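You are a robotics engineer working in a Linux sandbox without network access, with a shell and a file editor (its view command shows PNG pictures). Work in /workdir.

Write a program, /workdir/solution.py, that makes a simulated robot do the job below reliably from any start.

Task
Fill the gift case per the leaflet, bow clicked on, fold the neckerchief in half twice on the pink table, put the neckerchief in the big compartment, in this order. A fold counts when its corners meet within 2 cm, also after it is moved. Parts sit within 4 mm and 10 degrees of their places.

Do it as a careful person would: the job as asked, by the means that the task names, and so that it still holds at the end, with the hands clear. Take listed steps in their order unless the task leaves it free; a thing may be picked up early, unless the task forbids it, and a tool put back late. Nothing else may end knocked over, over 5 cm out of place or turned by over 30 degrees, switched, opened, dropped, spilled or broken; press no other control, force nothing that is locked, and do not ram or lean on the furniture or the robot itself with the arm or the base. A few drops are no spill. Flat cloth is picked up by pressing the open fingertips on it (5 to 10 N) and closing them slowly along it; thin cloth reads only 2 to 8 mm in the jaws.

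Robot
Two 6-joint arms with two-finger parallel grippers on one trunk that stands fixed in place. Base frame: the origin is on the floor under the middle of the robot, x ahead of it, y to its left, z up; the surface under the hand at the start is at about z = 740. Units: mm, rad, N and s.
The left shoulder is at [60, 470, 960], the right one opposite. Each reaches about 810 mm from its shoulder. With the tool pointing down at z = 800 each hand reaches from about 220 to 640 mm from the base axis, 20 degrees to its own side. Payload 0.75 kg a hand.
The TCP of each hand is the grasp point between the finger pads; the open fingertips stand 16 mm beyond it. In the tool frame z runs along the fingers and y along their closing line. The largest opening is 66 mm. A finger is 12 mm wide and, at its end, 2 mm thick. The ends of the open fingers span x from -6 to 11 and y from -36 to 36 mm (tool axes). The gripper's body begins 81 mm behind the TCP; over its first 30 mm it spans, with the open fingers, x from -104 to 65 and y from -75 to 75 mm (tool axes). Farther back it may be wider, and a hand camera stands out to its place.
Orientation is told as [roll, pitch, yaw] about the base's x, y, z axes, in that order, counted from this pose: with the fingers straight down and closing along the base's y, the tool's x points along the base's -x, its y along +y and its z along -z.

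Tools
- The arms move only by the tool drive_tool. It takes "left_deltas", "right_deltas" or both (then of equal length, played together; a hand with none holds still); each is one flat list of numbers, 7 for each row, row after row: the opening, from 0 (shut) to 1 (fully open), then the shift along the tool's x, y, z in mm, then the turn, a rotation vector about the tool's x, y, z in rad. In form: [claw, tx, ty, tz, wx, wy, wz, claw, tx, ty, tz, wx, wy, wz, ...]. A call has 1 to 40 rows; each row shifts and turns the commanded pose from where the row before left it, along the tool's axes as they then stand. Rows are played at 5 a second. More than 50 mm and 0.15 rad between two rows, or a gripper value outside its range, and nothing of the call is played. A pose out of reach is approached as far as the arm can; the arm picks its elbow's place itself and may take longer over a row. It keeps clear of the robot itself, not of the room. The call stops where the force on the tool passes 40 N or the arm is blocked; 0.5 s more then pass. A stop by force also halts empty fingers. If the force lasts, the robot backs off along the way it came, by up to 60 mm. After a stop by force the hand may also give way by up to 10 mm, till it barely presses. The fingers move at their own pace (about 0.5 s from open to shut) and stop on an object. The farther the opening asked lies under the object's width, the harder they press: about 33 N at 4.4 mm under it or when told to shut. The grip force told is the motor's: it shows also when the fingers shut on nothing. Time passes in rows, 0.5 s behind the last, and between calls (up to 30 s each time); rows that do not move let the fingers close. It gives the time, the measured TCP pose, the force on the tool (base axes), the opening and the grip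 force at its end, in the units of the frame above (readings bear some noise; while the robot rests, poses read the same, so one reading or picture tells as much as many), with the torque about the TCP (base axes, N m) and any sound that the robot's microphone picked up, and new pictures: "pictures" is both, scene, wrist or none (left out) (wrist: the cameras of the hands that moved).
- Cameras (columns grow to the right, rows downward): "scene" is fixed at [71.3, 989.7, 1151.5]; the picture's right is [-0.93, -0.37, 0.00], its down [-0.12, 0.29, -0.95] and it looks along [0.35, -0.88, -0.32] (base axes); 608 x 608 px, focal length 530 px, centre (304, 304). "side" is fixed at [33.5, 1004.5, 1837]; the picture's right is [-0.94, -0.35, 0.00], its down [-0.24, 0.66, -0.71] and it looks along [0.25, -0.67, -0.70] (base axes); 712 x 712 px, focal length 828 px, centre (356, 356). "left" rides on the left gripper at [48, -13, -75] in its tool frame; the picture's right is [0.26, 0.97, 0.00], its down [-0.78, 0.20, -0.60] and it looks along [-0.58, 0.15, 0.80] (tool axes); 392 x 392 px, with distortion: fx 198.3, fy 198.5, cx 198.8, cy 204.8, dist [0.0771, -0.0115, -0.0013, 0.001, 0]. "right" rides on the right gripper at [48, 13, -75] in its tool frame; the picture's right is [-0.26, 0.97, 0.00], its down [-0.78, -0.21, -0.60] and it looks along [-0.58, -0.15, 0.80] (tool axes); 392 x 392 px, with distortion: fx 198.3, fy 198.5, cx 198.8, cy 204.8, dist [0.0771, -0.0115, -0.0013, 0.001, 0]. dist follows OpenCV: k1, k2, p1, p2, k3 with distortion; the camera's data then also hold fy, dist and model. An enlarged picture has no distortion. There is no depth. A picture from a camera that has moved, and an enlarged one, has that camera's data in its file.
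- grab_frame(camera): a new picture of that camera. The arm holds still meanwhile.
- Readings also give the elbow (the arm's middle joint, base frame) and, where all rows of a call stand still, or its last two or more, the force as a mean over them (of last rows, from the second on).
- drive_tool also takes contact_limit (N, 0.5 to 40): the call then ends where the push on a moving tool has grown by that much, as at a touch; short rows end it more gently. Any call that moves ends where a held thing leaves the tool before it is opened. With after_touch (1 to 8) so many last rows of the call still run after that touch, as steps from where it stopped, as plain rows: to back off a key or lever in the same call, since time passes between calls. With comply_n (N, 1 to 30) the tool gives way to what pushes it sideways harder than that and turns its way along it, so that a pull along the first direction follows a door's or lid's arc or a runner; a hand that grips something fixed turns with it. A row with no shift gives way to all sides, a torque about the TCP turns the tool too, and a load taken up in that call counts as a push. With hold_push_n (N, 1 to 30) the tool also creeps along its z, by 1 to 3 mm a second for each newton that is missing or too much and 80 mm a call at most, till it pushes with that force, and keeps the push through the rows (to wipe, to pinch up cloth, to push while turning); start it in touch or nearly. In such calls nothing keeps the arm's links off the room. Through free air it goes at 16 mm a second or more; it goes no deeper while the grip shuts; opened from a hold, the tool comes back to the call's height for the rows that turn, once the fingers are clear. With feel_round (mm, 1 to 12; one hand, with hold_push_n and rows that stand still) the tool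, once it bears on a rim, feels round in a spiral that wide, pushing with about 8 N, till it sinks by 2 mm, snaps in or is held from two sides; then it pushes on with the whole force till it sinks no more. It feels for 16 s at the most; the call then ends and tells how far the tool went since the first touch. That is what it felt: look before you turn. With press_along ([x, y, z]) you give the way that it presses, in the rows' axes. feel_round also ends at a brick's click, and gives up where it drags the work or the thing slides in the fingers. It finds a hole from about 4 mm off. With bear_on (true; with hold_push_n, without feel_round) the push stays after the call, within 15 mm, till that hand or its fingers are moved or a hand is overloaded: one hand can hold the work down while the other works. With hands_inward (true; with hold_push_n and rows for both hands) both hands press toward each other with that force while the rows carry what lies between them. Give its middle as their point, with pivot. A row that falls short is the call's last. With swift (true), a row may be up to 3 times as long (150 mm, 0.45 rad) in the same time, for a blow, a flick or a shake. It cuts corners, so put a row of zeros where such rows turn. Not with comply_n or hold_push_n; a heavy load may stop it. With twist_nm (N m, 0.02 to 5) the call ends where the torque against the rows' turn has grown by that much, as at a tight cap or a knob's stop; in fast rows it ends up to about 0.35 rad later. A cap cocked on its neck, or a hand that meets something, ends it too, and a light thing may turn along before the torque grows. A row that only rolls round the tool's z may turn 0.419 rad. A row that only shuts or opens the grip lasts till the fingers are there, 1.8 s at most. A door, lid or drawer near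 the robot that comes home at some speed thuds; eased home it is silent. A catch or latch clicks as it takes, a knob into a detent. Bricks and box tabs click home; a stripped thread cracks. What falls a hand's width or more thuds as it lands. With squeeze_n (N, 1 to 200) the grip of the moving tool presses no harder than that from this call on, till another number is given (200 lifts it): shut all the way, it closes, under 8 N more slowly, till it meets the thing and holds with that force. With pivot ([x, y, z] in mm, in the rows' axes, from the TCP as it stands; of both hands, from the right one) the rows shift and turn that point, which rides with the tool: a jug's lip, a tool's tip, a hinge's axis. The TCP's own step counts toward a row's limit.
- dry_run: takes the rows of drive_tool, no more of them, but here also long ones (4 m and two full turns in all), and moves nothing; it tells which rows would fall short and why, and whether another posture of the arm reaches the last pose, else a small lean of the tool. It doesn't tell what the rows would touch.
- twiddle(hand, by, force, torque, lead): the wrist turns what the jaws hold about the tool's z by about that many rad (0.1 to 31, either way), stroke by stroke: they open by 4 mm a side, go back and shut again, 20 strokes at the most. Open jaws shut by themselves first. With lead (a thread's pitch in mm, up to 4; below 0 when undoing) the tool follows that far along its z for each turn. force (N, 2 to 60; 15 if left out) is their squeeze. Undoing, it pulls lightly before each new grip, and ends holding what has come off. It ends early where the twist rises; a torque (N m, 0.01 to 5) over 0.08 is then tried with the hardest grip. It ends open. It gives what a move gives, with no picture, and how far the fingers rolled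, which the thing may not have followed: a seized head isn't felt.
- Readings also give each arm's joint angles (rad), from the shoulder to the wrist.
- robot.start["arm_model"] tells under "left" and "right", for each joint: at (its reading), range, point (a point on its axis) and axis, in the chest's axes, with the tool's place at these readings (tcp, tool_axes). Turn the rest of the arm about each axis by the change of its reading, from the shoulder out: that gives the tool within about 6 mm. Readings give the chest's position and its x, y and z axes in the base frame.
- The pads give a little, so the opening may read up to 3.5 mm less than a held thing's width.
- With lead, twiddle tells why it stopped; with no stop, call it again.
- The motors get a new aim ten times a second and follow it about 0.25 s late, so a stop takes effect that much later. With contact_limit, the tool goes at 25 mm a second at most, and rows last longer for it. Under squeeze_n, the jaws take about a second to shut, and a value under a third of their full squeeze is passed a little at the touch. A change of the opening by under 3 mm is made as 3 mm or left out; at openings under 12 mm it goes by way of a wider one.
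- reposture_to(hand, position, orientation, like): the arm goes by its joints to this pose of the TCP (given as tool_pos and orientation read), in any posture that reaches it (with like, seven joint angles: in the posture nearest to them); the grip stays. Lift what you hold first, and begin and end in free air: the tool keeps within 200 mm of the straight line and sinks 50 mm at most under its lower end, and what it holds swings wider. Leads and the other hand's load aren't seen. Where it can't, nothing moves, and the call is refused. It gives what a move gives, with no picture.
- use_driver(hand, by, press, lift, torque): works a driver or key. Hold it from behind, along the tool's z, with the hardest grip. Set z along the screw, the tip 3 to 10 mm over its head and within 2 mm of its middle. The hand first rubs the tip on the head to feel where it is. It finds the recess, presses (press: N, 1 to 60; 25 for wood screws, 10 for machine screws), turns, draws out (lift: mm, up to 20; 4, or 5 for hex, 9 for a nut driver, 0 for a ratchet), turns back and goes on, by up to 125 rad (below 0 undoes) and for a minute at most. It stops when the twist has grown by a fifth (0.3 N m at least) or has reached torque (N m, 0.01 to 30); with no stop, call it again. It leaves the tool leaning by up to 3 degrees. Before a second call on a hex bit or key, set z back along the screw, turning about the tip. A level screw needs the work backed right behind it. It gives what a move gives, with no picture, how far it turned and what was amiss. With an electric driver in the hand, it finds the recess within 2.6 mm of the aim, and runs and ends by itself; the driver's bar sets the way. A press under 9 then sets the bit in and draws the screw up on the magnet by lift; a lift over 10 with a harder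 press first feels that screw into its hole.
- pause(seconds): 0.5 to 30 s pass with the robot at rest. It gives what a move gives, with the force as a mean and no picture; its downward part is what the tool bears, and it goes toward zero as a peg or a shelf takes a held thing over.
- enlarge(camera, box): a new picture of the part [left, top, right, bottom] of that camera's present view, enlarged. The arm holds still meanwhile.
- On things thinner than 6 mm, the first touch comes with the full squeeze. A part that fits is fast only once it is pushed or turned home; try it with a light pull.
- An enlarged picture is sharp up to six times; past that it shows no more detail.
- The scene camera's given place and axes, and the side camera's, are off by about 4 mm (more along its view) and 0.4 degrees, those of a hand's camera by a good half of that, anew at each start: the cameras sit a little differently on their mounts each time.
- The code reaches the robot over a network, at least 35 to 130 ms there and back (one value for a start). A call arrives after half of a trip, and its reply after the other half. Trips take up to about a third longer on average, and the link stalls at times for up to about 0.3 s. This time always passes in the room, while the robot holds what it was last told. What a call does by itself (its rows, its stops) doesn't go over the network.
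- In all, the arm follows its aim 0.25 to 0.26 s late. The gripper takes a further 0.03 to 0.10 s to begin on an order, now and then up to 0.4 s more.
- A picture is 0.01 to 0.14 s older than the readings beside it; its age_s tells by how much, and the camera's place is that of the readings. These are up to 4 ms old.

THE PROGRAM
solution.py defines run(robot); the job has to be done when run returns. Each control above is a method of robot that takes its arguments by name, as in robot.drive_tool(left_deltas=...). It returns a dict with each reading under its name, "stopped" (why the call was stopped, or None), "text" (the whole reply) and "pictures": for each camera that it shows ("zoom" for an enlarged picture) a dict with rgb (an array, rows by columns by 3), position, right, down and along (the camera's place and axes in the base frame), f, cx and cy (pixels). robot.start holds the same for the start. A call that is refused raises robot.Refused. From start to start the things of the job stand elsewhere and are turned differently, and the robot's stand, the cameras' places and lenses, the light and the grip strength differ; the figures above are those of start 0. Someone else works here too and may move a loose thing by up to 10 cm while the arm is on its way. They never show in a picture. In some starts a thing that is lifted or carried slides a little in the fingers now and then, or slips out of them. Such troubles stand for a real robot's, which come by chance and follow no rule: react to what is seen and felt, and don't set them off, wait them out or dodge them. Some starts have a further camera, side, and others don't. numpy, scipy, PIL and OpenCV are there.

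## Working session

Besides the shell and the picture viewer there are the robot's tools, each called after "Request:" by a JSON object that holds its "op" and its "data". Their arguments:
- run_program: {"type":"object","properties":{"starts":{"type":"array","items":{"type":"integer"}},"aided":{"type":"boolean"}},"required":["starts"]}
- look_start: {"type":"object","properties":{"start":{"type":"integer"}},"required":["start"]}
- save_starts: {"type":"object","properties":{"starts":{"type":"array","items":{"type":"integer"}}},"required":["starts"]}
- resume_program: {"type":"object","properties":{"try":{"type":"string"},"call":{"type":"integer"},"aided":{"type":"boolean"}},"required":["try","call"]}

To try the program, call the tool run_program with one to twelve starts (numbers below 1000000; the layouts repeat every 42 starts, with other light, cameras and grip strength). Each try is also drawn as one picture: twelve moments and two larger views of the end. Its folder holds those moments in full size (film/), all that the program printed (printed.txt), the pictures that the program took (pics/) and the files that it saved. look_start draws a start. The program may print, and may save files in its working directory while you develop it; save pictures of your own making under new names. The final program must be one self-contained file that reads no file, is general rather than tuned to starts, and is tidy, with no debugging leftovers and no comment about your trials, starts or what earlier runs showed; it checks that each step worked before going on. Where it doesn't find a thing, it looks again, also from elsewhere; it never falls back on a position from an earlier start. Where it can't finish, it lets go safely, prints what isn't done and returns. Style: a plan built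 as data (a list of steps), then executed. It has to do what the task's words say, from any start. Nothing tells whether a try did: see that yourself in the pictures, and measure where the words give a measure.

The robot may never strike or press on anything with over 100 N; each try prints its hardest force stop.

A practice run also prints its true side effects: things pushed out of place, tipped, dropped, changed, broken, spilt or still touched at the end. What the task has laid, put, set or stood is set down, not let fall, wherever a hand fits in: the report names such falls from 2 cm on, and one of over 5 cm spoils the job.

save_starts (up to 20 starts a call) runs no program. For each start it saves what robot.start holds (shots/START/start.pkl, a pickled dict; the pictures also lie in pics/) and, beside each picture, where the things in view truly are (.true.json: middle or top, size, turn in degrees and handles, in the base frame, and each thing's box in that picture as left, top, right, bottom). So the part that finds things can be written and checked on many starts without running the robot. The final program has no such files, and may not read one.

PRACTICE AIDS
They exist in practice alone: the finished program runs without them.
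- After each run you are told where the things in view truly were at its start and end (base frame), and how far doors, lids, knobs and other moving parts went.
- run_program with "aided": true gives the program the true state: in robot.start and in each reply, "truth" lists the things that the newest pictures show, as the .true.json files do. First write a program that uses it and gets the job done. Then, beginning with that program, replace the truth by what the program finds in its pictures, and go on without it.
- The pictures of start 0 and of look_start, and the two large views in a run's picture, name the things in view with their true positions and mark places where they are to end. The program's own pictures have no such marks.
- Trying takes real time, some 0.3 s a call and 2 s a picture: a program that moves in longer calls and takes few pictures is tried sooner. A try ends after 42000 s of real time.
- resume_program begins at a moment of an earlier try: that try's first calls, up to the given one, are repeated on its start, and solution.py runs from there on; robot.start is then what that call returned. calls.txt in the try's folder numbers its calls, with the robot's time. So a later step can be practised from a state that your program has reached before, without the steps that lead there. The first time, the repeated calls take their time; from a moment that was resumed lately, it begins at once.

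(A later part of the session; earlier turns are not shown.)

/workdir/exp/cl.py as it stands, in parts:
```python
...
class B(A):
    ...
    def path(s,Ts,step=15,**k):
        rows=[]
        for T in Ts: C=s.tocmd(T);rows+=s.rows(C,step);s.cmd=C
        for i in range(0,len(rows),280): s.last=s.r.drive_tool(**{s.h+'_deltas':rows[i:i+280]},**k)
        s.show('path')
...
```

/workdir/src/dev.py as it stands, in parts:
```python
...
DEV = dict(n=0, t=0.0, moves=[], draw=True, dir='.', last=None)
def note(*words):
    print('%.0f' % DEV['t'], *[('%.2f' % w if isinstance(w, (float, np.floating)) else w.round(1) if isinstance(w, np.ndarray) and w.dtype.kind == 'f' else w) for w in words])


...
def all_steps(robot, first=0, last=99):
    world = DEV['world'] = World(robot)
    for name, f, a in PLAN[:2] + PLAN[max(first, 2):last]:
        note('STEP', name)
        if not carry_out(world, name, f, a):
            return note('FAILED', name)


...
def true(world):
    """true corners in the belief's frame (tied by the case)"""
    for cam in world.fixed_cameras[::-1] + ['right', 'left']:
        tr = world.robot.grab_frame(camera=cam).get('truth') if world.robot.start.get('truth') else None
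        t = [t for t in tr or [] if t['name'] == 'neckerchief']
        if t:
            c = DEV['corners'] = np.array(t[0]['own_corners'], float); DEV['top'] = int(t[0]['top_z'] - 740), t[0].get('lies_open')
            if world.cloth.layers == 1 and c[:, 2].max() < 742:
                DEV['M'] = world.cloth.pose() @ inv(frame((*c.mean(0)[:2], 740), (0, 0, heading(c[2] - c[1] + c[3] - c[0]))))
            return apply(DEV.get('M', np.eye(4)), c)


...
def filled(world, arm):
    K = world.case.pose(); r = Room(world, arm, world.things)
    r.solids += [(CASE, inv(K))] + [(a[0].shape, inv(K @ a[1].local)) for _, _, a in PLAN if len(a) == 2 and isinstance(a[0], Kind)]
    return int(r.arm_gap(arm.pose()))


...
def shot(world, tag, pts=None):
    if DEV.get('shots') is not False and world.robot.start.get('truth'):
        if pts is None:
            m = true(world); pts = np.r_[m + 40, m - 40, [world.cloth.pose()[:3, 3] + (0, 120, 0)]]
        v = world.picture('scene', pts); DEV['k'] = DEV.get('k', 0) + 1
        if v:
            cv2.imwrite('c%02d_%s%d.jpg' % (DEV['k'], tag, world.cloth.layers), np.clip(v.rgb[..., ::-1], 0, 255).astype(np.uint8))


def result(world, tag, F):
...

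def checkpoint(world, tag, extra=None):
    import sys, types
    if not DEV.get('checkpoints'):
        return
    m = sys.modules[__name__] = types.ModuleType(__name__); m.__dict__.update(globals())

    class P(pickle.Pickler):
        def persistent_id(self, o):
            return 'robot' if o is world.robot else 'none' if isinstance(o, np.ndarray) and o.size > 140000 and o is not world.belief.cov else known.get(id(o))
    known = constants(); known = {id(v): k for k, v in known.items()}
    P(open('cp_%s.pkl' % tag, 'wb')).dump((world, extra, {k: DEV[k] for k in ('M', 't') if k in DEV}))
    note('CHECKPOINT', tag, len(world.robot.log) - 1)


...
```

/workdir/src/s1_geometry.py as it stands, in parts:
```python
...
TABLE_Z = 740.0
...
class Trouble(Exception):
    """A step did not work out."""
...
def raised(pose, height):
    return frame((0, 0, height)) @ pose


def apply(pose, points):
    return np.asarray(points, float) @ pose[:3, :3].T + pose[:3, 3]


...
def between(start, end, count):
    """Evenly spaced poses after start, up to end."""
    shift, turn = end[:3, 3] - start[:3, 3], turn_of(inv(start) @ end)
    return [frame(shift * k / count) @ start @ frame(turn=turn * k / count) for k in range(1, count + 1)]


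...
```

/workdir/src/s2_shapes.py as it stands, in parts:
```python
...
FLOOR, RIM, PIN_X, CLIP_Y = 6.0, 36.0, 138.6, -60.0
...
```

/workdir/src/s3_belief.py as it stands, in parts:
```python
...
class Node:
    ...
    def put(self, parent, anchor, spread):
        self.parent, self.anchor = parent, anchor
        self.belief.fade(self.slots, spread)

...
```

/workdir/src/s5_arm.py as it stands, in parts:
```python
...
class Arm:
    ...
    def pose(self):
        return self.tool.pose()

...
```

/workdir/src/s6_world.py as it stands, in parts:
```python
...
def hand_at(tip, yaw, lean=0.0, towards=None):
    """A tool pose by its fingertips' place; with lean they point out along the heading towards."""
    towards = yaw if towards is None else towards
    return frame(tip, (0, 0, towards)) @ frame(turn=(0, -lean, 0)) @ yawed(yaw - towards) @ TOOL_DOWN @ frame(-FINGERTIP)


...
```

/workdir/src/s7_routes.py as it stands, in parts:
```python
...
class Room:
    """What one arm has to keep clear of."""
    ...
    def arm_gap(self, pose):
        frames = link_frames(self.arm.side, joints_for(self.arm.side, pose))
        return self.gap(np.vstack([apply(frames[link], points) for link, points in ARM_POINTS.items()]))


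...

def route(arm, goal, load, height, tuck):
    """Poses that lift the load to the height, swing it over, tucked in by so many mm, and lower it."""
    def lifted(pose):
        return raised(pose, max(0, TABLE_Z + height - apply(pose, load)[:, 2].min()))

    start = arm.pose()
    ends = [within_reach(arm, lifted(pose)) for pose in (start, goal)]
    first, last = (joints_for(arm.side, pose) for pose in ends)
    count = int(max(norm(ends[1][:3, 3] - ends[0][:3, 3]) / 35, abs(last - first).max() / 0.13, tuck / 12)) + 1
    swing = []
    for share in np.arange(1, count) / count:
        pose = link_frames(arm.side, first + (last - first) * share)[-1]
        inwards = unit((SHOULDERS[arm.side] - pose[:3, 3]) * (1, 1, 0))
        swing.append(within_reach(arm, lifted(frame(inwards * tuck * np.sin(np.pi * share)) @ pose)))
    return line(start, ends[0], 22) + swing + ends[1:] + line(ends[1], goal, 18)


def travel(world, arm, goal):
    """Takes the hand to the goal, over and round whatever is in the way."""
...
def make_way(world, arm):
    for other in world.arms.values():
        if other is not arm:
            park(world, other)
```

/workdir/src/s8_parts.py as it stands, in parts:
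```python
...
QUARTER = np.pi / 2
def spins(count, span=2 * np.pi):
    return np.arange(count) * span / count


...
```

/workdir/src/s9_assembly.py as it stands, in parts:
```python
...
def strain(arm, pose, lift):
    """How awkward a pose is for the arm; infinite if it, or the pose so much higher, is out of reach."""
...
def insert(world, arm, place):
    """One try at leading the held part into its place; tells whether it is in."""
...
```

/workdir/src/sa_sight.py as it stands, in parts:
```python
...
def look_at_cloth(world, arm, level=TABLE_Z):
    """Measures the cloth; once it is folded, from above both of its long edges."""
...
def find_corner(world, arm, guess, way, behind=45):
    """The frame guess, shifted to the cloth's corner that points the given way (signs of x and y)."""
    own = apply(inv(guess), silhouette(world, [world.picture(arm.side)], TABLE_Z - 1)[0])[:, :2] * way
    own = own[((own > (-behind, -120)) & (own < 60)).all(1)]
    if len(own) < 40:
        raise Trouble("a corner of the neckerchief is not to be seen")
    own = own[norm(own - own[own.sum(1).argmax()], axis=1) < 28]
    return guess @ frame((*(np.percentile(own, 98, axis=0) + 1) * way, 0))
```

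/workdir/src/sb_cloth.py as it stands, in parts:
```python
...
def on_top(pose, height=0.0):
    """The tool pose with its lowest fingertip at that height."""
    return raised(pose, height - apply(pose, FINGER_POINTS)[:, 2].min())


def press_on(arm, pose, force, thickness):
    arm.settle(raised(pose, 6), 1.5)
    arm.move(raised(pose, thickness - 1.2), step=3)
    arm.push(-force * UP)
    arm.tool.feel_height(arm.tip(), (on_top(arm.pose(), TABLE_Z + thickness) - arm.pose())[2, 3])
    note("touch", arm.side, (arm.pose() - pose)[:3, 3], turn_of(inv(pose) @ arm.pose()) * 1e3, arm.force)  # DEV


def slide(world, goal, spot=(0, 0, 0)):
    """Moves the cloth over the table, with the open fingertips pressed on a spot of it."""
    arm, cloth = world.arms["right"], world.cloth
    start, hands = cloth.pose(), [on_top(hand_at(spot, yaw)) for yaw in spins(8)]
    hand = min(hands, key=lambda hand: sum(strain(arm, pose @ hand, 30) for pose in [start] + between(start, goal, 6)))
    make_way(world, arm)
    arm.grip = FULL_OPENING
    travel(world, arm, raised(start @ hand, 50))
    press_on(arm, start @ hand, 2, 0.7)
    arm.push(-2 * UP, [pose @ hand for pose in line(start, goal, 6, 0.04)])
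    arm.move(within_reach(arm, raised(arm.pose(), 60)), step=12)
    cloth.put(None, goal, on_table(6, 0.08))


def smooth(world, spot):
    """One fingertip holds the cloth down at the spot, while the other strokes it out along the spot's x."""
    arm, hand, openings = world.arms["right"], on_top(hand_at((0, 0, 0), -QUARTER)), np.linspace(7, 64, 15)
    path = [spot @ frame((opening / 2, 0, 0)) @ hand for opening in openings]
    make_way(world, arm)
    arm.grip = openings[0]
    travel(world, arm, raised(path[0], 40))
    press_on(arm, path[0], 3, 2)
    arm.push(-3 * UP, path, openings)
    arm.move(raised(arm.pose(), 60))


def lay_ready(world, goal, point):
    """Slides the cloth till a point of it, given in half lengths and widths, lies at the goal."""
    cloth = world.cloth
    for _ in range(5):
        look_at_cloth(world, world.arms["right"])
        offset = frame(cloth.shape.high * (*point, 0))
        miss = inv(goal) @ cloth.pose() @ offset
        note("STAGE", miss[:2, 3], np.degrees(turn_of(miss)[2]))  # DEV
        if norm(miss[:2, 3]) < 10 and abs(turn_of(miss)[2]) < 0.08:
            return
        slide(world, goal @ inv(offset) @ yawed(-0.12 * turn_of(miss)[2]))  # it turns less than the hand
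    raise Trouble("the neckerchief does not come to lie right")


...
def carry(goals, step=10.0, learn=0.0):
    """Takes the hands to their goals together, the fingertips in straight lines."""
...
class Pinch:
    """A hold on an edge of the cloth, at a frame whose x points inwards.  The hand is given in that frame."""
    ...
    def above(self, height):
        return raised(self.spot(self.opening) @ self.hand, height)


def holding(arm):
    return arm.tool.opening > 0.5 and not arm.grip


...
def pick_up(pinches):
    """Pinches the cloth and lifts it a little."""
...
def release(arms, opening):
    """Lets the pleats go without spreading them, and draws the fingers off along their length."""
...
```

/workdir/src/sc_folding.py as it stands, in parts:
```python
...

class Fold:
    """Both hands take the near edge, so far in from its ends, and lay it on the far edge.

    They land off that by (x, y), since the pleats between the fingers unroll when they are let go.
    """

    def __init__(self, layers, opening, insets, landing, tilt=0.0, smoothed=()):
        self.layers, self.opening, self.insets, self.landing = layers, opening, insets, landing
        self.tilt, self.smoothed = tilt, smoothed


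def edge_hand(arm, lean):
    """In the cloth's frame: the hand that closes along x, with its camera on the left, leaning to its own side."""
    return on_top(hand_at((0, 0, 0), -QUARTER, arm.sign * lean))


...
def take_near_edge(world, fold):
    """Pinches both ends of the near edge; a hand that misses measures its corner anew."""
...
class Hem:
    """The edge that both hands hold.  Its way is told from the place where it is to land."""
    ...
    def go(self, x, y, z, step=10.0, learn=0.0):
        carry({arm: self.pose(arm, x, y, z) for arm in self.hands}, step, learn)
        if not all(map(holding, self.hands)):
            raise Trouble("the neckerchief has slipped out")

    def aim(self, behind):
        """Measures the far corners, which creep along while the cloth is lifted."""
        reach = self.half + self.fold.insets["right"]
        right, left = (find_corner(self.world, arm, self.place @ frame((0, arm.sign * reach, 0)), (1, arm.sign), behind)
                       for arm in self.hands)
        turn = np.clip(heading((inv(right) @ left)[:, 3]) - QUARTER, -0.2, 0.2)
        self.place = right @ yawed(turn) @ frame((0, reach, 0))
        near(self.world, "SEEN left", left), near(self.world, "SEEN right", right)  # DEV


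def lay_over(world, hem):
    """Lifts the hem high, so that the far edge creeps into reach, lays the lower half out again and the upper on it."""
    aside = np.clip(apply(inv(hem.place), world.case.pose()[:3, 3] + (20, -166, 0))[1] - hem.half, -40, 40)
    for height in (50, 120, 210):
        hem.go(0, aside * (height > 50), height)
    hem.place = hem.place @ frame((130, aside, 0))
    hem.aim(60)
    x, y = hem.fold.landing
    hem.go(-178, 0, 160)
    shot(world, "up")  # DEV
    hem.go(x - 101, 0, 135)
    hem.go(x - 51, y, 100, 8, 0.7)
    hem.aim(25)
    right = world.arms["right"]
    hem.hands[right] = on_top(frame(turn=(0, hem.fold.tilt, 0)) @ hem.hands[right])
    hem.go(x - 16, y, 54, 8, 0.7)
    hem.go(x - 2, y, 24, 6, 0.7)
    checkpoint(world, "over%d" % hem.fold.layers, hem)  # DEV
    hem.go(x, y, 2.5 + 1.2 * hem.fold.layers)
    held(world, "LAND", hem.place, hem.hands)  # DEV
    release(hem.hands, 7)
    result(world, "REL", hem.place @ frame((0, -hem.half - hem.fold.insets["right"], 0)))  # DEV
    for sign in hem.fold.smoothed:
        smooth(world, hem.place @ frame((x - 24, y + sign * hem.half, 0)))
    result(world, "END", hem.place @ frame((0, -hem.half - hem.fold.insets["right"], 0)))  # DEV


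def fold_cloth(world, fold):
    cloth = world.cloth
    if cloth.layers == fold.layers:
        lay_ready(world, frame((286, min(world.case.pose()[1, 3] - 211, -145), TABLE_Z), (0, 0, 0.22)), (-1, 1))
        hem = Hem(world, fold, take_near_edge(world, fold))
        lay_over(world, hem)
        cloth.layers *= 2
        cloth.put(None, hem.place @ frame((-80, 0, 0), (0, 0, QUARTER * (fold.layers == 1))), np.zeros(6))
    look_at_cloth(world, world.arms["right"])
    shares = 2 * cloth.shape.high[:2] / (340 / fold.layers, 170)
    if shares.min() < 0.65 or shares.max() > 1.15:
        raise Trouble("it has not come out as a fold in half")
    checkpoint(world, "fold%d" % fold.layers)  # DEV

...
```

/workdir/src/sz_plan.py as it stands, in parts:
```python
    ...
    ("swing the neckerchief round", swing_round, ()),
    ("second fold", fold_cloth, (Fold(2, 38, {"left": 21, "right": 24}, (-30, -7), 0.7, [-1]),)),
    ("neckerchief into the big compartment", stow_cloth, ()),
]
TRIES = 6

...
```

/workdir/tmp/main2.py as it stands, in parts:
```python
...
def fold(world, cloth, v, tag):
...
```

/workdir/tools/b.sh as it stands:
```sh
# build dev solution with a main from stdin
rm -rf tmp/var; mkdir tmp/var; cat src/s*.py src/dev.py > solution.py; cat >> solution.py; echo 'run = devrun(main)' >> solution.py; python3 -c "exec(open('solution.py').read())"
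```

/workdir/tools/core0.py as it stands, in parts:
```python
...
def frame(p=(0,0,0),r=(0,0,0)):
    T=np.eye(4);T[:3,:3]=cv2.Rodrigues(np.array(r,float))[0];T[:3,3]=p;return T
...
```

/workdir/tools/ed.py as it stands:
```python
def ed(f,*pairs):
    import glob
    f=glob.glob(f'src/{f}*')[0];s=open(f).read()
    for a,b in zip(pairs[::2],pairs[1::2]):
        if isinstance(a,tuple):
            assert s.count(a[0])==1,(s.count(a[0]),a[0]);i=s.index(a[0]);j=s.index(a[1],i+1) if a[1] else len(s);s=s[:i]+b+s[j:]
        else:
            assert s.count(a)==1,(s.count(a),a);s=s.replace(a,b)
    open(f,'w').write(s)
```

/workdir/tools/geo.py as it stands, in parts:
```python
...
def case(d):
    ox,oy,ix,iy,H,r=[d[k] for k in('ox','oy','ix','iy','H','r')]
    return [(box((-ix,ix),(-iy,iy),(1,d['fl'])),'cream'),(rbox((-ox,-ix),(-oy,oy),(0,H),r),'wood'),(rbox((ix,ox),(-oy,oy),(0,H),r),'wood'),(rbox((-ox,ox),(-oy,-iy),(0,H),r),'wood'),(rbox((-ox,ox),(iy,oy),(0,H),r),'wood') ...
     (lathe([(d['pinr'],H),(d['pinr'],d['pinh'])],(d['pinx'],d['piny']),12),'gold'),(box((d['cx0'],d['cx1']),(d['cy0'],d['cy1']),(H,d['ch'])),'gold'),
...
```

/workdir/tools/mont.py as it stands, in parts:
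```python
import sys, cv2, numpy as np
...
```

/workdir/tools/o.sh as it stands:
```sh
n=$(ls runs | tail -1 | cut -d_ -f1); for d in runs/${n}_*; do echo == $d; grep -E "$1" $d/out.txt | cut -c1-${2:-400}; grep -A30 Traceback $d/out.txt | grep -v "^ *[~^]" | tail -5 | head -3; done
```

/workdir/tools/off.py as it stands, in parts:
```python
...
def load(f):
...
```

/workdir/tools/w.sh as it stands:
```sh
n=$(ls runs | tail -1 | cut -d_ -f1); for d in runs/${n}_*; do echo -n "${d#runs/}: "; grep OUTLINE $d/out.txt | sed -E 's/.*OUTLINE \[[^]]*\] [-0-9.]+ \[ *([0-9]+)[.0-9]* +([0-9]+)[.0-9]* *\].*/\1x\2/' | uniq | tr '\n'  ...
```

Request:
{"op": "run_program", "data": {"starts": [1,7,15,19,20,22], "aided": true}}

```text
start 1: the program ran to its end; ended at 340 s after 209 calls; force stops 0; side effects: none; picture: runs/062_start1/film.png
truly, at the start (base frame, mm): long divider middle [415.0, 202.0, 765.0], turned 0.0 degrees; short divider middle [285.0, 333.0, 765.0], turned -90.0 degrees; short divider middle [285.0, 297.0, 765.0], turned -90.0 degrees; short divider middle [285.0, 261.0, 765.0], turned -90.0 degrees; greeting card middle [285.0, 369.0, 767.0], turned 0.0 degrees; soap box middle [642.0, 387.0, 779.0], turned -51.0 degrees; rose water bottle middle [327.0, 462.0, 785.0], turned -22.0 degrees; amber oil bottle middle [364.0, 338.0, 785.0], turned 147.0 degrees; incense box middle [543.0, 365.0, 779.0], turned -153.0 degrees; red bow middle [650.0, 154.0, 752.0], turned 178.0 degrees; neckerchief middle [415.0, -256.0, 740.0], its own corners [[257.0, -75.0, 740.0], [234.0, -414.0, 740.0], [573.0, -437.0, 740.0], [596.0, -98.0, 740.0]], 100% lying open; pink table top [580.0, -70.0, 740.0], turned -90.0 degrees; big compartment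 top [447.0, 45.0, 746.0], turned -90.0 degrees; gift case middle [415.0, 45.0, 765.0], turned -90.0 degrees
truly, at the end (base frame, mm): long divider middle [415.0, 202.0, 765.0], turned 0.0 degrees; short divider middle [285.0, 333.0, 765.0], turned -90.0 degrees; short divider middle [285.0, 297.0, 765.0], turned -90.0 degrees; short divider middle [285.0, 261.0, 765.0], turned -90.0 degrees; greeting card middle [285.0, 369.0, 767.0], turned 0.0 degrees; soap box middle [642.0, 387.0, 779.0], turned -51.0 degrees; rose water bottle middle [327.0, 462.0, 785.0], turned -22.0 degrees; amber oil bottle middle [364.0, 338.0, 785.0], turned 147.0 degrees; incense box middle [543.0, 365.0, 779.0], turned -153.0 degrees; red bow middle [650.0, 154.0, 752.0], turned 178.0 degrees; neckerchief middle [376.0, -158.0, 744.0], its own corners [[429.0, -232.0, 740.0], [444.0, -224.0, 746.0], [447.0, -213.0, 745.0], [440.0, -231.0, 740.0]], 22% lying open; pink table top [580.0, -70.0, 740.0], turned -90.0 degrees; big compartment top [427.0, 67.0, 746.0], turned -90.0 degrees; gift case middle [395.0, 67.0, 765.0], turned -90.0 degrees

start 7: the program ran to its end; ended at 349 s after 218 calls; force stops 0; side effects: none; picture: runs/062_start7/film.png
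truly, at the start (base frame, mm): long divider middle [415.0, 202.0, 765.0], turned 0.0 degrees; short divider middle [285.0, 333.0, 765.0], turned -90.0 degrees; short divider middle [285.0, 297.0, 765.0], turned -90.0 degrees; short divider middle [285.0, 261.0, 765.0], turned -90.0 degrees; greeting card middle [285.0, 369.0, 767.0], turned 0.0 degrees; soap box middle [471.0, 279.0, 779.0], turned 174.0 degrees; rose water bottle middle [379.0, 380.0, 785.0], turned -135.0 degrees; amber oil bottle middle [669.0, 220.0, 785.0], turned -114.0 degrees; incense box middle [470.0, 474.0, 779.0], turned -65.0 degrees; red bow middle [510.0, 358.0, 752.0], turned -21.0 degrees; neckerchief middle [431.0, -298.0, 740.0], its own corners [[276.0, -114.0, 740.0], [247.0, -453.0, 740.0], [586.0, -482.0, 740.0], [615.0, -143.0, 740.0]], 100% lying open; pink table top [580.0, -70.0, 740.0], turned -90.0 degrees; big compartment top [447.0, 45.0, 746.0], turned -90.0 degrees; gift case middle [415.0, 45.0, 765.0], turned -90.0 degrees
truly, at the end (base frame, mm): long divider middle [415.0, 202.0, 765.0], turned 0.0 degrees; short divider middle [285.0, 333.0, 765.0], turned -90.0 degrees; short divider middle [285.0, 297.0, 765.0], turned -90.0 degrees; short divider middle [285.0, 261.0, 765.0], turned -90.0 degrees; greeting card middle [285.0, 369.0, 767.0], turned 0.0 degrees; soap box middle [471.0, 279.0, 779.0], turned 174.0 degrees; rose water bottle middle [379.0, 380.0, 785.0], turned -135.0 degrees; amber oil bottle middle [669.0, 220.0, 785.0], turned -114.0 degrees; incense box middle [470.0, 474.0, 779.0], turned -65.0 degrees; red bow middle [510.0, 358.0, 752.0], turned -21.0 degrees; neckerchief middle [379.0, -169.0, 743.0], its own corners [[442.0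, -235.0, 741.0], [448.0, -227.0, 751.0], [440.0, -230.0, 745.0], [450.0, -236.0, 740.0]], 23% lying open; pink table top [580.0, -70.0, 740.0], turned -90.0 degrees; big compartment top [428.0, 66.0, 746.0], turned -90.0 degrees; gift case middle [396.0, 66.0, 765.0], turned -90.0 degrees; gift case leaflet middle [771.0, -46.0, 873.0], turned -81.0 degrees

start 15: the program ran to its end; ended at 324 s after 194 calls; force stops 0; side effects: none; picture: runs/062_start15/film.png
truly, at the start (base frame, mm): long divider middle [415.0, 202.0, 765.0], turned 0.0 degrees; short divider middle [285.0, 333.0, 765.0], turned -90.0 degrees; short divider middle [285.0, 297.0, 765.0], turned -90.0 degrees; short divider middle [285.0, 261.0, 765.0], turned -90.0 degrees; greeting card middle [285.0, 369.0, 767.0], turned 0.0 degrees; soap box middle [363.0, 285.0, 779.0], turned -167.0 degrees; rose water bottle middle [553.0, 192.0, 785.0], turned -76.0 degrees; amber oil bottle middle [384.0, 429.0, 785.0], turned -11.0 degrees; incense box middle [482.0, 398.0, 779.0], turned 25.0 degrees; red bow middle [695.0, 371.0, 752.0], turned -23.0 degrees; neckerchief middle [421.0, -315.0, 740.0], its own corners [[247.0, -149.0, 740.0], [255.0, -489.0, 740.0], [595.0, -481.0, 740.0], [587.0, -141.0, 740.0]], 100% lying open; pink table top [580.0, -70.0, 740.0], turned -90.0 degrees; big compartment top [447.0, 45.0, 746.0], turned -90.0 degrees; gift case middle [415.0, 45.0, 765.0], turned -90.0 degrees
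truly, at the end (base frame, mm): long divider middle [415.0, 202.0, 765.0], turned 0.0 degrees; short divider middle [285.0, 333.0, 765.0], turned -90.0 degrees; short divider middle [285.0, 297.0, 765.0], turned -90.0 degrees; short divider middle [285.0, 261.0, 765.0], turned -90.0 degrees; greeting card middle [285.0, 369.0, 767.0], turned 0.0 degrees; soap box middle [363.0, 285.0, 779.0], turned -167.0 degrees; rose water bottle middle [553.0, 192.0, 785.0], turned -76.0 degrees; amber oil bottle middle [384.0, 429.0, 785.0], turned -11.0 degrees; incense box middle [482.0, 398.0, 779.0], turned 25.0 degrees; red bow middle [695.0, 371.0, 752.0], turned -23.0 degrees; neckerchief middle [383.0, -177.0, 743.0], its own corners [[457.0, -232.0, 741.0], [459.0, -237.0, 747.0], [456.0, -232.0, 745.0], [450.0, -242.0, 740.0]], 23% lying open; pink table top [580.0, -70.0, 740.0], turned -90.0 degrees; big compartment top [426.0, 65.0, 746.0], turned -90.0 degrees; gift case middle [395.0, 65.0, 765.0], turned -90.0 degrees

start 19: the program ran to its end; ended at 308 s after 193 calls; force stops 0; side effects: none; picture: runs/062_start19/film.png
truly, at the start (base frame, mm): long divider middle [701.0, 384.0, 759.0], turned -32.0 degrees; short divider middle [285.0, 333.0, 765.0], turned -90.0 degrees; short divider middle [285.0, 297.0, 765.0], turned -90.0 degrees; short divider middle [285.0, 261.0, 765.0], turned -90.0 degrees; greeting card middle [285.0, 369.0, 767.0], turned 0.0 degrees; soap box middle [492.0, 258.0, 779.0], turned 45.0 degrees; rose water bottle middle [439.0, 463.0, 785.0], turned -157.0 degrees; amber oil bottle middle [607.0, 260.0, 785.0], turned -116.0 degrees; incense box middle [372.0, 492.0, 779.0], turned -172.0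 degrees; red bow middle [512.0, 401.0, 752.0], turned -109.0 degrees; neckerchief middle [397.0, -314.0, 740.0], its own corners [[220.0, -152.0, 740.0], [235.0, -491.0, 740.0], [574.0, -476.0, 740.0], [559.0, -137.0, 740.0]], 100% lying open; pink table top [580.0, -70.0, 740.0], turned -90.0 degrees; big compartment top [447.0, 45.0, 746.0], turned -90.0 degrees; gift case middle [415.0, 45.0, 765.0], turned -90.0 degrees
truly, at the end (base frame, mm): long divider middle [701.0, 384.0, 759.0], turned -32.0 degrees; short divider middle [285.0, 333.0, 765.0], turned -90.0 degrees; short divider middle [285.0, 297.0, 765.0], turned -90.0 degrees; short divider middle [285.0, 261.0, 765.0], turned -90.0 degrees; greeting card middle [285.0, 369.0, 767.0], turned 0.0 degrees; soap box middle [492.0, 258.0, 779.0], turned 45.0 degrees; rose water bottle middle [439.0, 463.0, 785.0], turned -157.0 degrees; amber oil bottle middle [607.0, 260.0, 785.0], turned -116.0 degrees; incense box middle [372.0, 492.0, 779.0], turned -172.0 degrees; red bow middle [512.0, 401.0, 752.0], turned -109.0 degrees; neckerchief middle [381.0, -166.0, 744.0], its own corners [[445.0, -240.0, 743.0], [444.0, -229.0, 745.0], [445.0, -236.0, 745.0], [449.0, -236.0, 740.0]], 23% lying open; pink table top [580.0, -70.0, 740.0], turned -90.0 degrees; big compartment top [428.0, 64.0, 746.0], turned -90.0 degrees; gift case middle [397.0, 64.0, 765.0], turned -90.0 degrees; gift case leaflet middle [787.0, 34.0, 873.0], turned -82.0 degrees

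start 20: the program ran to its end; ended at 364 s after 232 calls; force stops 0; side effects: none; picture: runs/062_start20/film.png
truly, at the start (base frame, mm): long divider middle [415.0, 202.0, 765.0], turned 0.0 degrees; short divider middle [285.0, 333.0, 765.0], turned -90.0 degrees; short divider middle [285.0, 297.0, 765.0], turned -90.0 degrees; short divider middle [285.0, 261.0, 765.0], turned -90.0 degrees; greeting card middle [285.0, 369.0, 767.0], turned 0.0 degrees; soap box middle [561.0, 194.0, 779.0], turned -171.0 degrees; rose water bottle middle [462.0, 304.0, 785.0], turned 156.0 degrees; amber oil bottle middle [530.0, 323.0, 785.0], turned -127.0 degrees; incense box middle [375.0, 356.0, 779.0], turned 113.0 degrees; red bow middle [551.0, 477.0, 752.0], turned 33.0 degrees; neckerchief middle [440.0, -288.0, 740.0], its own corners [[225.0, -181.0, 740.0], [333.0, -503.0, 740.0], [655.0, -395.0, 740.0], [547.0, -73.0, 740.0]], 100% lying open; pink table top [580.0, -70.0, 740.0], turned -90.0 degrees; big compartment top [447.0, 45.0, 746.0], turned -90.0 degrees; gift case middle [415.0, 45.0, 765.0], turned -90.0 degrees; gift case leaflet middle [766.0, 148.0, 873.0], turned -79.0 degrees
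truly, at the end (base frame, mm): long divider middle [415.0, 202.0, 765.0], turned 0.0 degrees; short divider middle [285.0, 333.0, 765.0], turned -90.0 degrees; short divider middle [285.0, 297.0, 765.0], turned -90.0 degrees; short divider middle [285.0, 261.0, 765.0], turned -90.0 degrees; greeting card middle [285.0, 369.0, 767.0], turned 0.0 degrees; soap box middle [561.0, 194.0, 779.0], turned -171.0 degrees; rose water bottle middle [462.0, 304.0, 785.0], turned 156.0 degrees; amber oil bottle middle [530.0, 323.0, 785.0], turned -127.0 degrees; incense box middle [375.0, 356.0, 779.0], turned 113.0 degrees; red bow middle [551.0, 477.0, 752.0], turned 33.0 degrees; neckerchief middle [381.0, -153.0, 745.0], its own corners [[434.0, -219.0, 740.0], [447.0, -208.0, 755.0], [437.0, -207.0, 743.0], [441.0, -217.0, 740.0]], 23% lying open; pink table top [580.0, -70.0, 740.0], turned -90.0 degrees; big compartment top [428.0, 68.0, 746.0], turned -90.0 degrees; gift case middle [397.0, 68.0, 765.0], turned -90.0 degrees

start 22: the program ran to its end; ended at 357 s after 222 calls; force stops 0; side effects: none; picture: runs/062_start22/film.png
truly, at the start (base frame, mm): long divider middle [415.0, 202.0, 765.0], turned 0.0 degrees; short divider middle [285.0, 333.0, 765.0], turned -90.0 degrees; short divider middle [285.0, 297.0, 765.0], turned -90.0 degrees; short divider middle [285.0, 261.0, 765.0], turned -90.0 degrees; greeting card middle [285.0, 369.0, 767.0], turned 0.0 degrees; soap box middle [602.0, 103.0, 779.0], turned 173.0 degrees; rose water bottle middle [471.0, 330.0, 785.0], turned -171.0 degrees; amber oil bottle middle [723.0, 257.0, 785.0], turned 48.0 degrees; incense box middle [383.0, 275.0, 779.0], turned -15.0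 degrees; red bow middle [586.0, 363.0, 752.0], turned -71.0 degrees; neckerchief middle [386.0, -344.0, 740.0], its own corners [[219.0, -171.0, 740.0], [213.0, -511.0, 740.0], [553.0, -517.0, 740.0], [559.0, -177.0, 740.0]], 100% lying open; pink table top [580.0, -70.0, 740.0], turned -90.0 degrees; big compartment top [447.0, 45.0, 746.0], turned -90.0 degrees; gift case middle [415.0, 45.0, 765.0], turned -90.0 degrees
truly, at the end (base frame, mm): long divider middle [415.0, 202.0, 765.0], turned 0.0 degrees; short divider middle [285.0, 333.0, 765.0], turned -90.0 degrees; short divider middle [285.0, 297.0, 765.0], turned -90.0 degrees; short divider middle [285.0, 261.0, 765.0], turned -90.0 degrees; greeting card middle [285.0, 369.0, 767.0], turned 0.0 degrees; soap box middle [602.0, 103.0, 779.0], turned 173.0 degrees; rose water bottle middle [471.0, 330.0, 785.0], turned -171.0 degrees; amber oil bottle middle [723.0, 257.0, 785.0], turned 48.0 degrees; incense box middle [383.0, 275.0, 779.0], turned -15.0 degrees; red bow middle [586.0, 363.0, 752.0], turned -71.0 degrees; neckerchief middle [375.0, -184.0, 746.0], its own corners [[446.0, -241.0, 741.0], [439.0, -242.0, 742.0], [428.0, -240.0, 748.0], [456.0, -243.0, 740.0]], 23% lying open; pink table top [580.0, -70.0, 740.0], turned -90.0 degrees; big compartment top [428.0, 64.0, 746.0], turned -90.0 degrees; gift case middle [396.0, 65.0, 765.0], turned -90.0 degrees
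```

```bash
cd /workdir && sh tools/o.sh 'VARIANT|gap|HELD2|LAND2|TROUBLE' 200; sh tools/w.sh; python3 tools/mont.py tmp/m.png 6 300 runs/062*/c*REL2.jpg runs/062*/c*END2.jpg runs/062*/c*up2.jpg
```

```text
== runs/062_start1
0 VARIANT 3
159 REL1 gap 11 xy 10 [[-4,-9,5],[-6,5,1]] [0,-5] 12 0.48
193 END1 gap 18 xy 18 [[-14,10,0],[-11,-10,0]] [-54,281] 13 0.47
284 HELD2 [] [] 27 19
304 LAND2 [] [] 27 16
314 REL2 gap 23 xy 20 [[7,6,0],[19,3,11],[16,-5,9]] [78,-18] 19 0.22
336 END2 gap 27 xy 26 [[9,7,0],[1,-8,6],[4,-19,5]] [82,-17] 20 0.22
== runs/062_start15
0 VARIANT 0
164 REL1 gap 13 xy 10 [[-1,-4,12],[7,8,5]] [-5,-5] 12 0.49
164 END1 gap 13 xy 10 [[-1,-4,12],[7,8,5]] [-5,-5] 12 0.49
265 HELD2 [[-6,-20,2],[-3,-18,1]] [] 19 18
286 LAND2 [[24,-13,-2],[-4,-19,4],[-2,-17,-1],[18,-20,-11]] [] 25 19
293 REL2 gap 16 xy 14 [[8,9,5],[-5,2,13],[-4,4,7]] [-11,-4] 17 0.23
314 END2 gap 13 xy 12 [[8,10,1],[9,4,7],[7,10,5]] [-12,-5] 17 0.23
== runs/062_start19
0 VARIANT 4
153 REL1 gap 10 xy 8 [[4,-7,6],[2,5,9]] [-1,-5] 12 0.50
153 END1 gap 10 xy 8 [[4,-7,6],[2,5,9]] [-1,-5] 12 0.50
247 HELD2 [[-8,-14,5],[-1,-23,2]] [] 23 21
268 LAND2 [[25,-22,-7],[3,-13,10],[4,-21,2],[28,-17,-11]] [] 25 19
278 REL2 gap 13 xy 12 [[-3,-4,3],[-7,7,6],[-12,-3,4]] [-1,-2] 31 0.23
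298 END2 gap 11 xy 11 [[-4,-4,3],[-6,7,5],[-4,0,5]] [-3,-2] 32 0.23
== runs/062_start20
0 VARIANT 2
188 REL1 gap 15 xy 15 [[6,-13,0],[8,2,12]] [-1,-4] 17 0.47
188 END1 gap 15 xy 15 [[6,-13,0],[8,2,12]] [-1,-4] 17 0.47
311 HELD2 [[-16,-17,3],[-2,-14,-1]] [] 17 20
332 LAND2 [[18,-30,-12],[1,-27,6],[0,-13,0],[26,-21,-12]] [] 26 17
339 REL2 gap 28 xy 21 [[-8,-9,0],[-14,2,24],[-16,10,13]] [-3,-6] 40 0.23
360 END2 gap 23 xy 17 [[-7,-3,0],[5,10,15],[-5,9,3]] [-2,-6] 40 0.23
== runs/062_start22
0 VARIANT 5
172 REL1 gap 18 xy 16 [[-8,-13,8],[-8,5,9]] [0,-6] 18 0.48
206 END1 gap 14 xy 13 [[-4,-12,4],[5,7,0]] [1,-3] 17 0.49
296 HELD2 [[-9,-14,8],[-1,-23,1]] [] 20 23
316 LAND2 [[23,-17,-4],[0,-15,10],[3,-21,3],[33,-19,-11]] [] 24 16
327 REL2 gap 30 xy 29 [[-10,2,2],[-20,3,9],[-29,-4,4]] [2,-3] 39 0.23
348 END2 gap 29 xy 28 [[-10,2,1],[-17,2,2],[-28,4,8]] [-1,-3] 30 0.23
== runs/062_start7
0 VARIANT 1
171 REL1 gap 21 xy 21 [[-18,-10,1],[-2,4,4]] [-1,-5] 18 0.48
205 END1 gap 11 xy 11 [[-5,9,1],[-7,-9,0]] [-47,257] 17 0.47
291 HELD2 [] [] 18 18
313 LAND2 [[58,-35,-11]] [] 25 19
319 REL2 gap 23 xy 21 [[8,2,3],[15,2,17],[20,8,10]] [30,-20] 20 0.23
340 END2 gap 14 xy 12 [[8,3,1],[6,-7,11],[12,-1,5]] [30,-22] 19 0.23
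062_start1: 321x148 318x146 318x147 146x146 
062_start15: 333x155 327x155 328x156 150x155 
062_start19: 333x157 331x155 333x158 150x157 
062_start20: 331x144 330x146 328x163 327x163 149x158 
062_start22: 329x149 326x154 329x151 158x155 
062_start7: 323x138 320x145 322x140 149x154 
```

View /workdir/tmp/m.png

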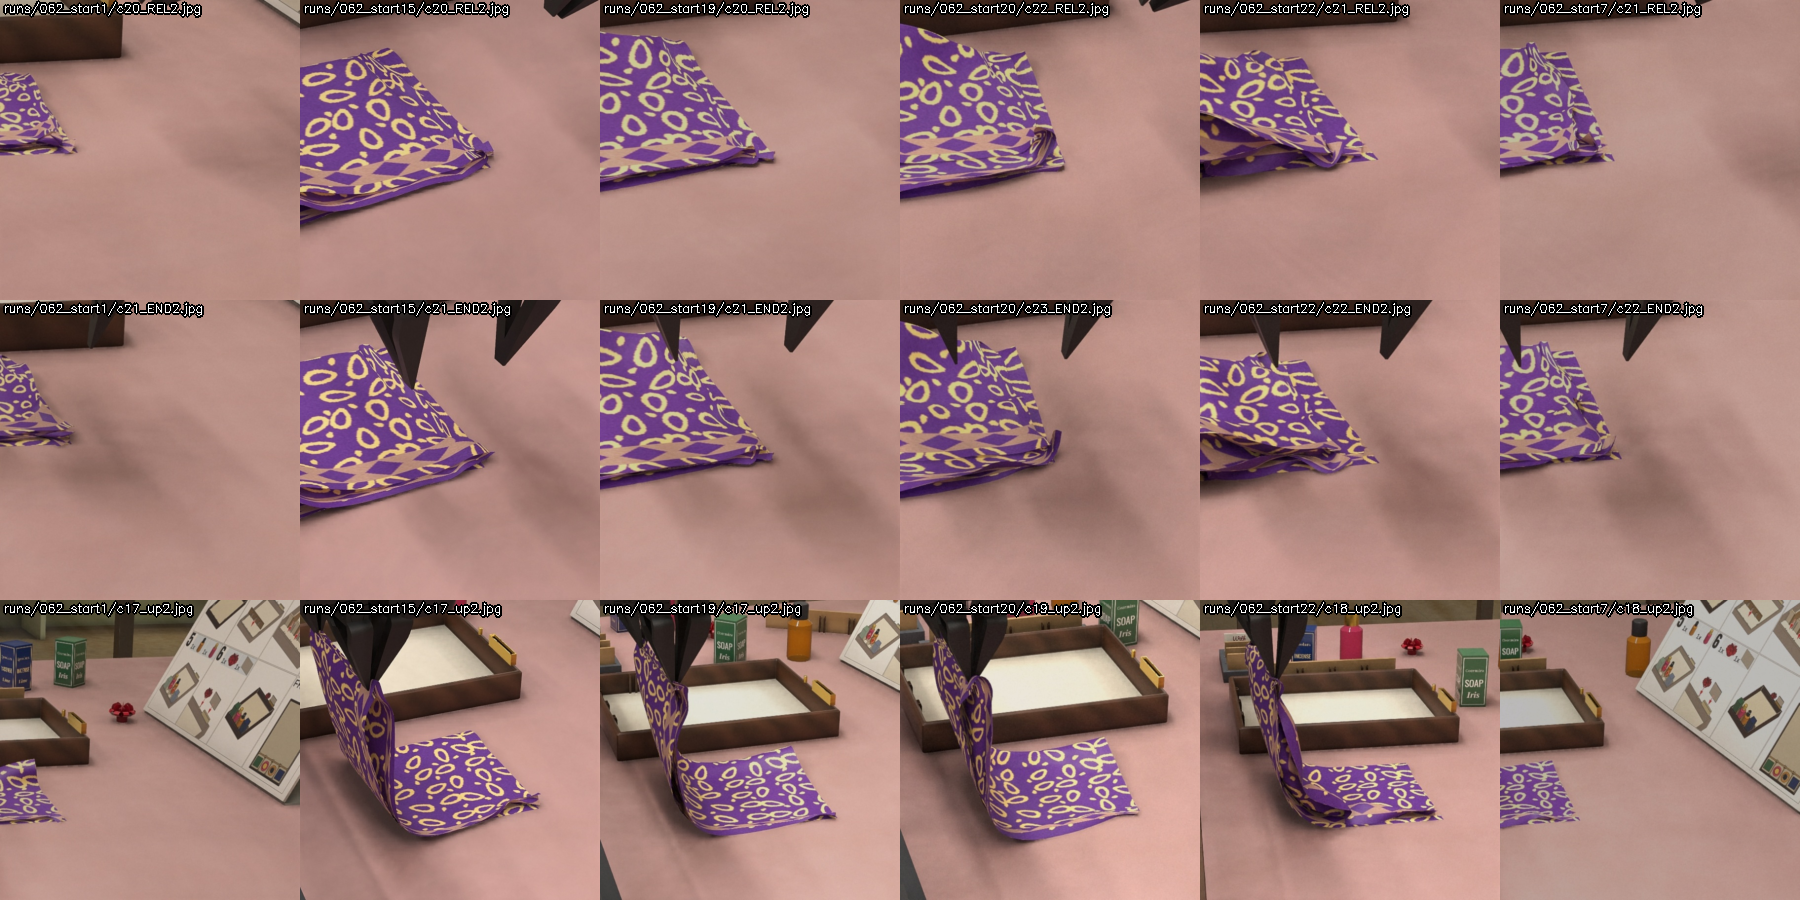

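```bash
cd /workdir && grep -n "TABLE\b\|^STAND\|def sheet\|^CLOTH\|^RIM\|^FLOOR\|PIN_X" src/s2_shapes.py | head -20; python3 - <<'EOF'
import json,glob
for s in (0,10,13,21):
    for f in glob.glob(f'shots/{s}/pics/*side*.true.json')[:1]:
        d=json.load(open(f)); d=d if isinstance(d,list) else d.get('things',d)
        print(s,[(t['name'],t.get('centre') or t.get('top'),t.get('size')) for t in d if t['name'] in('pink table','gift case','neckerchief','greeting card')])
EOF
grep -n "upright_hand\|\.fill\|\.lying\|copy\.\|functools" src/s*.py
```

```text
91:def sheet(length, width):
118:FLOOR, RIM, PIN_X, CLIP_Y = 6.0, 36.0, 138.6, -60.0
122:              (turned([(2.5, RIM), (2.5, 43), (1.5, 44)], (PIN_X, 0), 12), "gold"),
132:TABLE = Shape([(block((205, 955), (-900, 900), (TABLE_Z - 40, TABLE_Z)), "table")])
133:STAND = Shape([(block((-300, 160), (-700, 700), (760, 840)), None)])
140:CLOTH = sheet(340, 340)
0 [('greeting card', [285.0, 369.0, 767.0], [50.0, 2.0, 42.0]), ('neckerchief', [443.0, -317.0, 740.0], None), ('pink table', [580.0, -70.0, 740.0], [1290.0, 750.0]), ('gift case', [415.0, 45.0, 765.0], [214.0, 284.0, 50.0])]
10 [('greeting card', [285.0, 269.0, 767.0], [50.0, 2.0, 42.0]), ('neckerchief', [455.0, -396.0, 740.0], None), ('pink table', [580.0, -170.0, 740.0], [1290.0, 750.0]), ('gift case', [415.0, -55.0, 765.0], [214.0, 284.0, 50.0])]
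13 [('greeting card', [285.0, 569.0, 767.0], [50.0, 2.0, 42.0]), ('neckerchief', [421.0, -114.0, 740.0], None), ('pink table', [580.0, 130.0, 740.0], [1290.0, 750.0]), ('gift case', [415.0, 245.0, 765.0], [214.0, 284.0, 50.0])]
21 [('greeting card', [285.0, 419.0, 767.0], [50.0, 2.0, 42.0]), ('neckerchief', [376.0, -246.0, 740.0], None), ('pink table', [580.0, -20.0, 740.0], [1290.0, 750.0]), ('gift case', [415.0, 95.0, 765.0], [214.0, 284.0, 50.0])]
src/s1_geometry.py:7:import functools
src/s4_vision.py:39:        self.camera = copy.copy(self.camera)
src/s4_vision.py:40:        tool = self.camera.parent = copy.copy(self.camera.parent)
src/s4_vision.py:65:    @functools.cached_property
src/s4_vision.py:275:            cv2.fillConvexPoly(self.top, cv2.convexHull(np.vstack(patches)), 1)
src/s7_routes.py:44:def upright_hand(arm, tip, yaw, margin=0.08):
src/s8_parts.py:22:        self.lying = frame((0, 0, -shape.low[1]), (QUARTER, 0, 0)), spins(36)
src/sa_sight.py:60:    cloth.fill = len(area) * 4 / np.prod(size)
src/sa_sight.py:61:    note("OUTLINE", cloth.pose()[:2, 3], np.degrees(heading(cloth.pose()[:, 0])), 2 * cloth.shape.high[:2], np.array(size), cloth.fill)  # DEV
```

```bash
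cd /workdir && cat > tmp/e.py <<'EOF'
import sys; sys.path.insert(0,'tools')
from ed import ed
ed('s7', ('def upright_hand', 'def route('), '')
ed('s8', '        self.lying = frame((0, 0, -shape.low[1]), (QUARTER, 0, 0)), spins(36)\n', '')
ed('sa', '    cloth.fill = len(area) * 4 / np.prod(size)\n', '', ', np.array(size), cloth.fill)  # DEV\n', ''', np.array(size))  # DEV
    shares = np.ptp([xs, ys], axis=1) / (680 / cloth.layers, 170)
    if shares.min() < 0.65 or shares.max() > 1.15:
        raise Trouble("the neckerchief does not lie folded in half")
''')
ed('sb', ('def slide(', '    make_way(world, arm)\n    arm.grip = FULL'), '''def slide(world, arm, goal, spot=(0, 0, 0)):
    """Moves the cloth over what it lies on, with the open fingertips pressed on a spot of it."""
    cloth, room = world.cloth, Room(world, arm, [world.cloth], parked=True)
    start, way = cloth.pose(), [cloth.pose()] + between(cloth.pose(), goal, 6)

    def cost(hand):
        effort = sum(strain(arm, pose @ hand, 30) for pose in way)
        return effort if effort < np.inf and all(room.arm_gap(pose @ hand) > 10 for pose in way) else np.inf

    hand = min((on_top(hand_at(spot, yaw, lean)) for yaw in spins(8) for lean in (0, 0.3, -0.3, 0.6, -0.6)), key=cost)
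    if cost(hand) == np.inf:
        raise Trouble("the neckerchief is out of reach")
''',
 'press_on(arm, start @ hand, 2, 0.7)', 'press_on(arm, start @ hand, 2, 0.7)',
 '(on_top(arm.pose(), TABLE_Z + thickness) - arm.pose())[2, 3])', '(on_top(arm.pose(), level + thickness) - arm.pose())[2, 3])',
 'def press_on(arm, pose, force, thickness):\n', '''def press_on(arm, pose, force, thickness, level=TABLE_Z):
    """Sets the fingertips on cloth of that thickness; the touch tells how high the hand truly is."""
''',
 'press_on(arm, start @ hand, 2, 0.7)', 'press_on(arm, start @ hand, 2, 0.7, start[2, 3])',
 'def lay_ready(world, goal, point):', 'def lay_ready(world, arm, goal, point):',
 '        look_at_cloth(world, world.arms["right"])\n        offset', '        look_at_cloth(world, arm)\n        offset',
 'slide(world, goal @ inv(offset)', 'slide(world, arm, goal @ inv(offset)')
ed('sc', ('class Fold:', 'def edge_hand'), '''class Fold:
    """Both hands take the near edge, so far in from its ends, and lay it on the far edge.

    They land off that by (x, y), since the pleats between the fingers unroll when they are let go.
    """

    def __init__(self, layers, opening, insets, landing):
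        self.layers, self.opening, self.insets, self.landing = layers, opening, insets, landing


''',
 ('        reach = self.half + self.fold.insets', '        turn = np.clip'), '''        reach = self.half + self.fold.insets["right"]
        right, left = (find_corner(self.world, arm, self.place @ frame((0, arm.sign * reach, 0)), (1, arm.sign), behind)
                       for arm in self.hands)
''',
 ('def lay_over(', ''), '''def lay_over(world, hem):
    """Lifts the hem high, so that the far edge creeps into reach, lays the lower half out again and the upper on it.

    A hem of two layers stays curled: its open end is tipped forward as it lands, and then smoothed out.
    """
    right, (x, y), curls = world.arms["right"], hem.fold.landing, hem.fold.layers > 1
    aside = np.clip(apply(inv(hem.place), world.case.pose()[:3, 3] + (20, -166, 0))[1] - hem.half, -40, 40)
    for height in (50, 120, 210):
        hem.go(0, aside * (height > 50), height)
    hem.place = hem.place @ frame((130, aside, 0))
    hem.aim(60)
    hem.go(-178, 0, 160)
    shot(world, "up")  # DEV
    hem.go(x - 101, 0, 135)
    hem.go(x - 51, y, 100, 8, 0.7)
    hem.aim(25)
    hem.hands[right] = on_top(frame(turn=(0, 0.7 * curls, 0)) @ hem.hands[right])
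    hem.go(x - 16, y, 54, 8, 0.7)
    hem.go(x - 2, y, 24, 6, 0.7)
    checkpoint(world, "over%d" % hem.fold.layers, hem)  # DEV
    hem.go(x, y, 2.5 + 1.2 * hem.fold.layers)
    hem_result(world, "LAND", hem)  # DEV
    release(hem.hands, 7)
    hem_result(world, "REL", hem)  # DEV
    if curls:
        smooth(world, right, hem.place @ frame((x - 24, y - hem.half, 0)))
        hem_result(world, "END", hem)  # DEV


def beside_case(world, x, y, gap):
    """A place on the table, moved sideways as far as the gap to the case's middle and the table's edge demand."""
    return x, np.clip(y, *(world.case.pose()[1, 3] - gap - (185, 0))), TABLE_Z


def fold_cloth(world, fold):
    cloth, arm = world.cloth, world.arms["right"]
    if cloth.layers == fold.layers:
        lay_ready(world, arm, frame(beside_case(world, 286, -145, 211), (0, 0, 0.22)), (-1, 1))
        hem = Hem(world, fold, take_near_edge(world, fold))
        lay_over(world, hem)
        cloth.layers *= 2
        cloth.put(None, hem.place @ frame((-80, 0, 0), (0, 0, QUARTER * (fold.layers == 1))), np.zeros(6))
    look_at_cloth(world, arm)
    checkpoint(world, "fold%d" % fold.layers)  # DEV


def swing_round(world):
    """Draws the far end of the strip round, so that it can be turned without meeting the case."""
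    slide(world, world.arms["right"], frame(beside_case(world, 430, -270, 336)), (120, -15, 0))


def compartment(world):
    """The nearer arm, and the frame under the big compartment's middle whose x points to the folding place."""
    middle = world.case.pose() @ frame((32, 0, 0), (0, 0, -QUARTER))
    return world.arms["right" if middle[1, 3] < 140 else "left"], middle


def stow_cloth(world):
    """Takes the packet by its last crease and draws it over the wall, so low that it stays flat."""
    cloth, (arm, middle), hand = world.cloth, compartment(world), on_top(hand_at((0, 0, 0), QUARTER))
    lay_ready(world, world.arms["right"], middle @ frame((157, 0, 0)), (-1, 0))
    result(world, "FLAT", cloth.pose())  # DEV
    checkpoint(world, "ready")  # DEV
    pinch = Pinch(arm, cloth.pose() @ frame((-cloth.shape.high[0], 0, 0)), hand, 38, 3, 0.7)
    make_way(world, arm)
    arm.grip = pinch.opening
    travel(world, arm, pinch.above(60))
    pick_up([pinch])
    for x, z in ((135, 62), (75, 58), (20, 45), (-58, 16)):
        if not holding(arm):
            raise Trouble("the fingers have no hold of the neckerchief")
        carry({arm: middle @ frame((x, 0, z)) @ hand}, 8)
        note("GAP", filled(world, arm))  # DEV
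    release([arm], 16)
    cloth.put(None, raised(middle, FLOOR), np.zeros(6))
    result(world, "INCASE", middle)  # DEV


def centre_cloth(world):
    """Sees to it that the packet lies on the compartment's floor, clear of the walls."""
    cloth, (arm, middle) = world.cloth, compartment(world)
    look_at_cloth(world, arm, TABLE_Z + FLOOR)
    note("INSIDE", abs(apply(inv(middle) @ cloth.pose(), cloth.shape.points)).max(0), (inv(middle) @ cloth.pose())[:2, 3])  # DEV
    if norm((cloth.pose() - middle)[:2, 3]) > 18:
        slide(world, arm, raised(middle, FLOOR))
        result(world, "SLID", middle)  # DEV
        raise Trouble("it lay against a wall")
''')
ed('sz', '(-30, -7), 0.7, [-1])', '(-30, -11))', '    ("neckerchief into the big compartment", stow_cloth, ()),\n', '''    ("neckerchief into the big compartment", stow_cloth, ()),
    ("neckerchief clear of the walls", centre_cloth, ()),
''')
ed('sb', 'def smooth(world, spot):', 'def smooth(world, arm, spot):', 'arm, hand, openings = world.arms["right"], on_top(', 'hand, openings = on_top(')
ed('sa', '''    """The frame guess, shifted to the cloth's corner that points the given way (signs of x and y)."""''', '''    """The frame guess, shifted to the cloth's corner that points the given way (signs of x and y)."""''')
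ed('dev', "if world.cloth.layers == 1 and c[:, 2].max() < 742:", "if world.cloth.layers == 1 and c[:, 2].max() < 742 and norm(c[0] - c[3]) > 300:",
 'def checkpoint(', '''def hem_result(world, tag, hem):
    if hem.fold.layers > 1 or tag != 'LAND':
        result(world, tag, hem.place @ frame((0, -hem.half - hem.fold.insets["right"], 0)))


def checkpoint(''',
 "m = true(world); pts = np.r_[m + 40, m - 40, [world.cloth.pose()[:3, 3] + (0, 120, 0)]]", "m = true(world); pts = np.r_[m + 30, m - 30, m - (70, 0, 0)]")
EOF
python3 tmp/e.py
cat > tmp/cloth.py <<'EOF'
def main(robot):
    DEV.update(draw=False, checkpoints=True)
    globals()['TRIES'] = 2
    all_steps(robot, 12)
EOF
cat tmp/cloth.py | sh tools/b.sh
```

```text
(no output)
```

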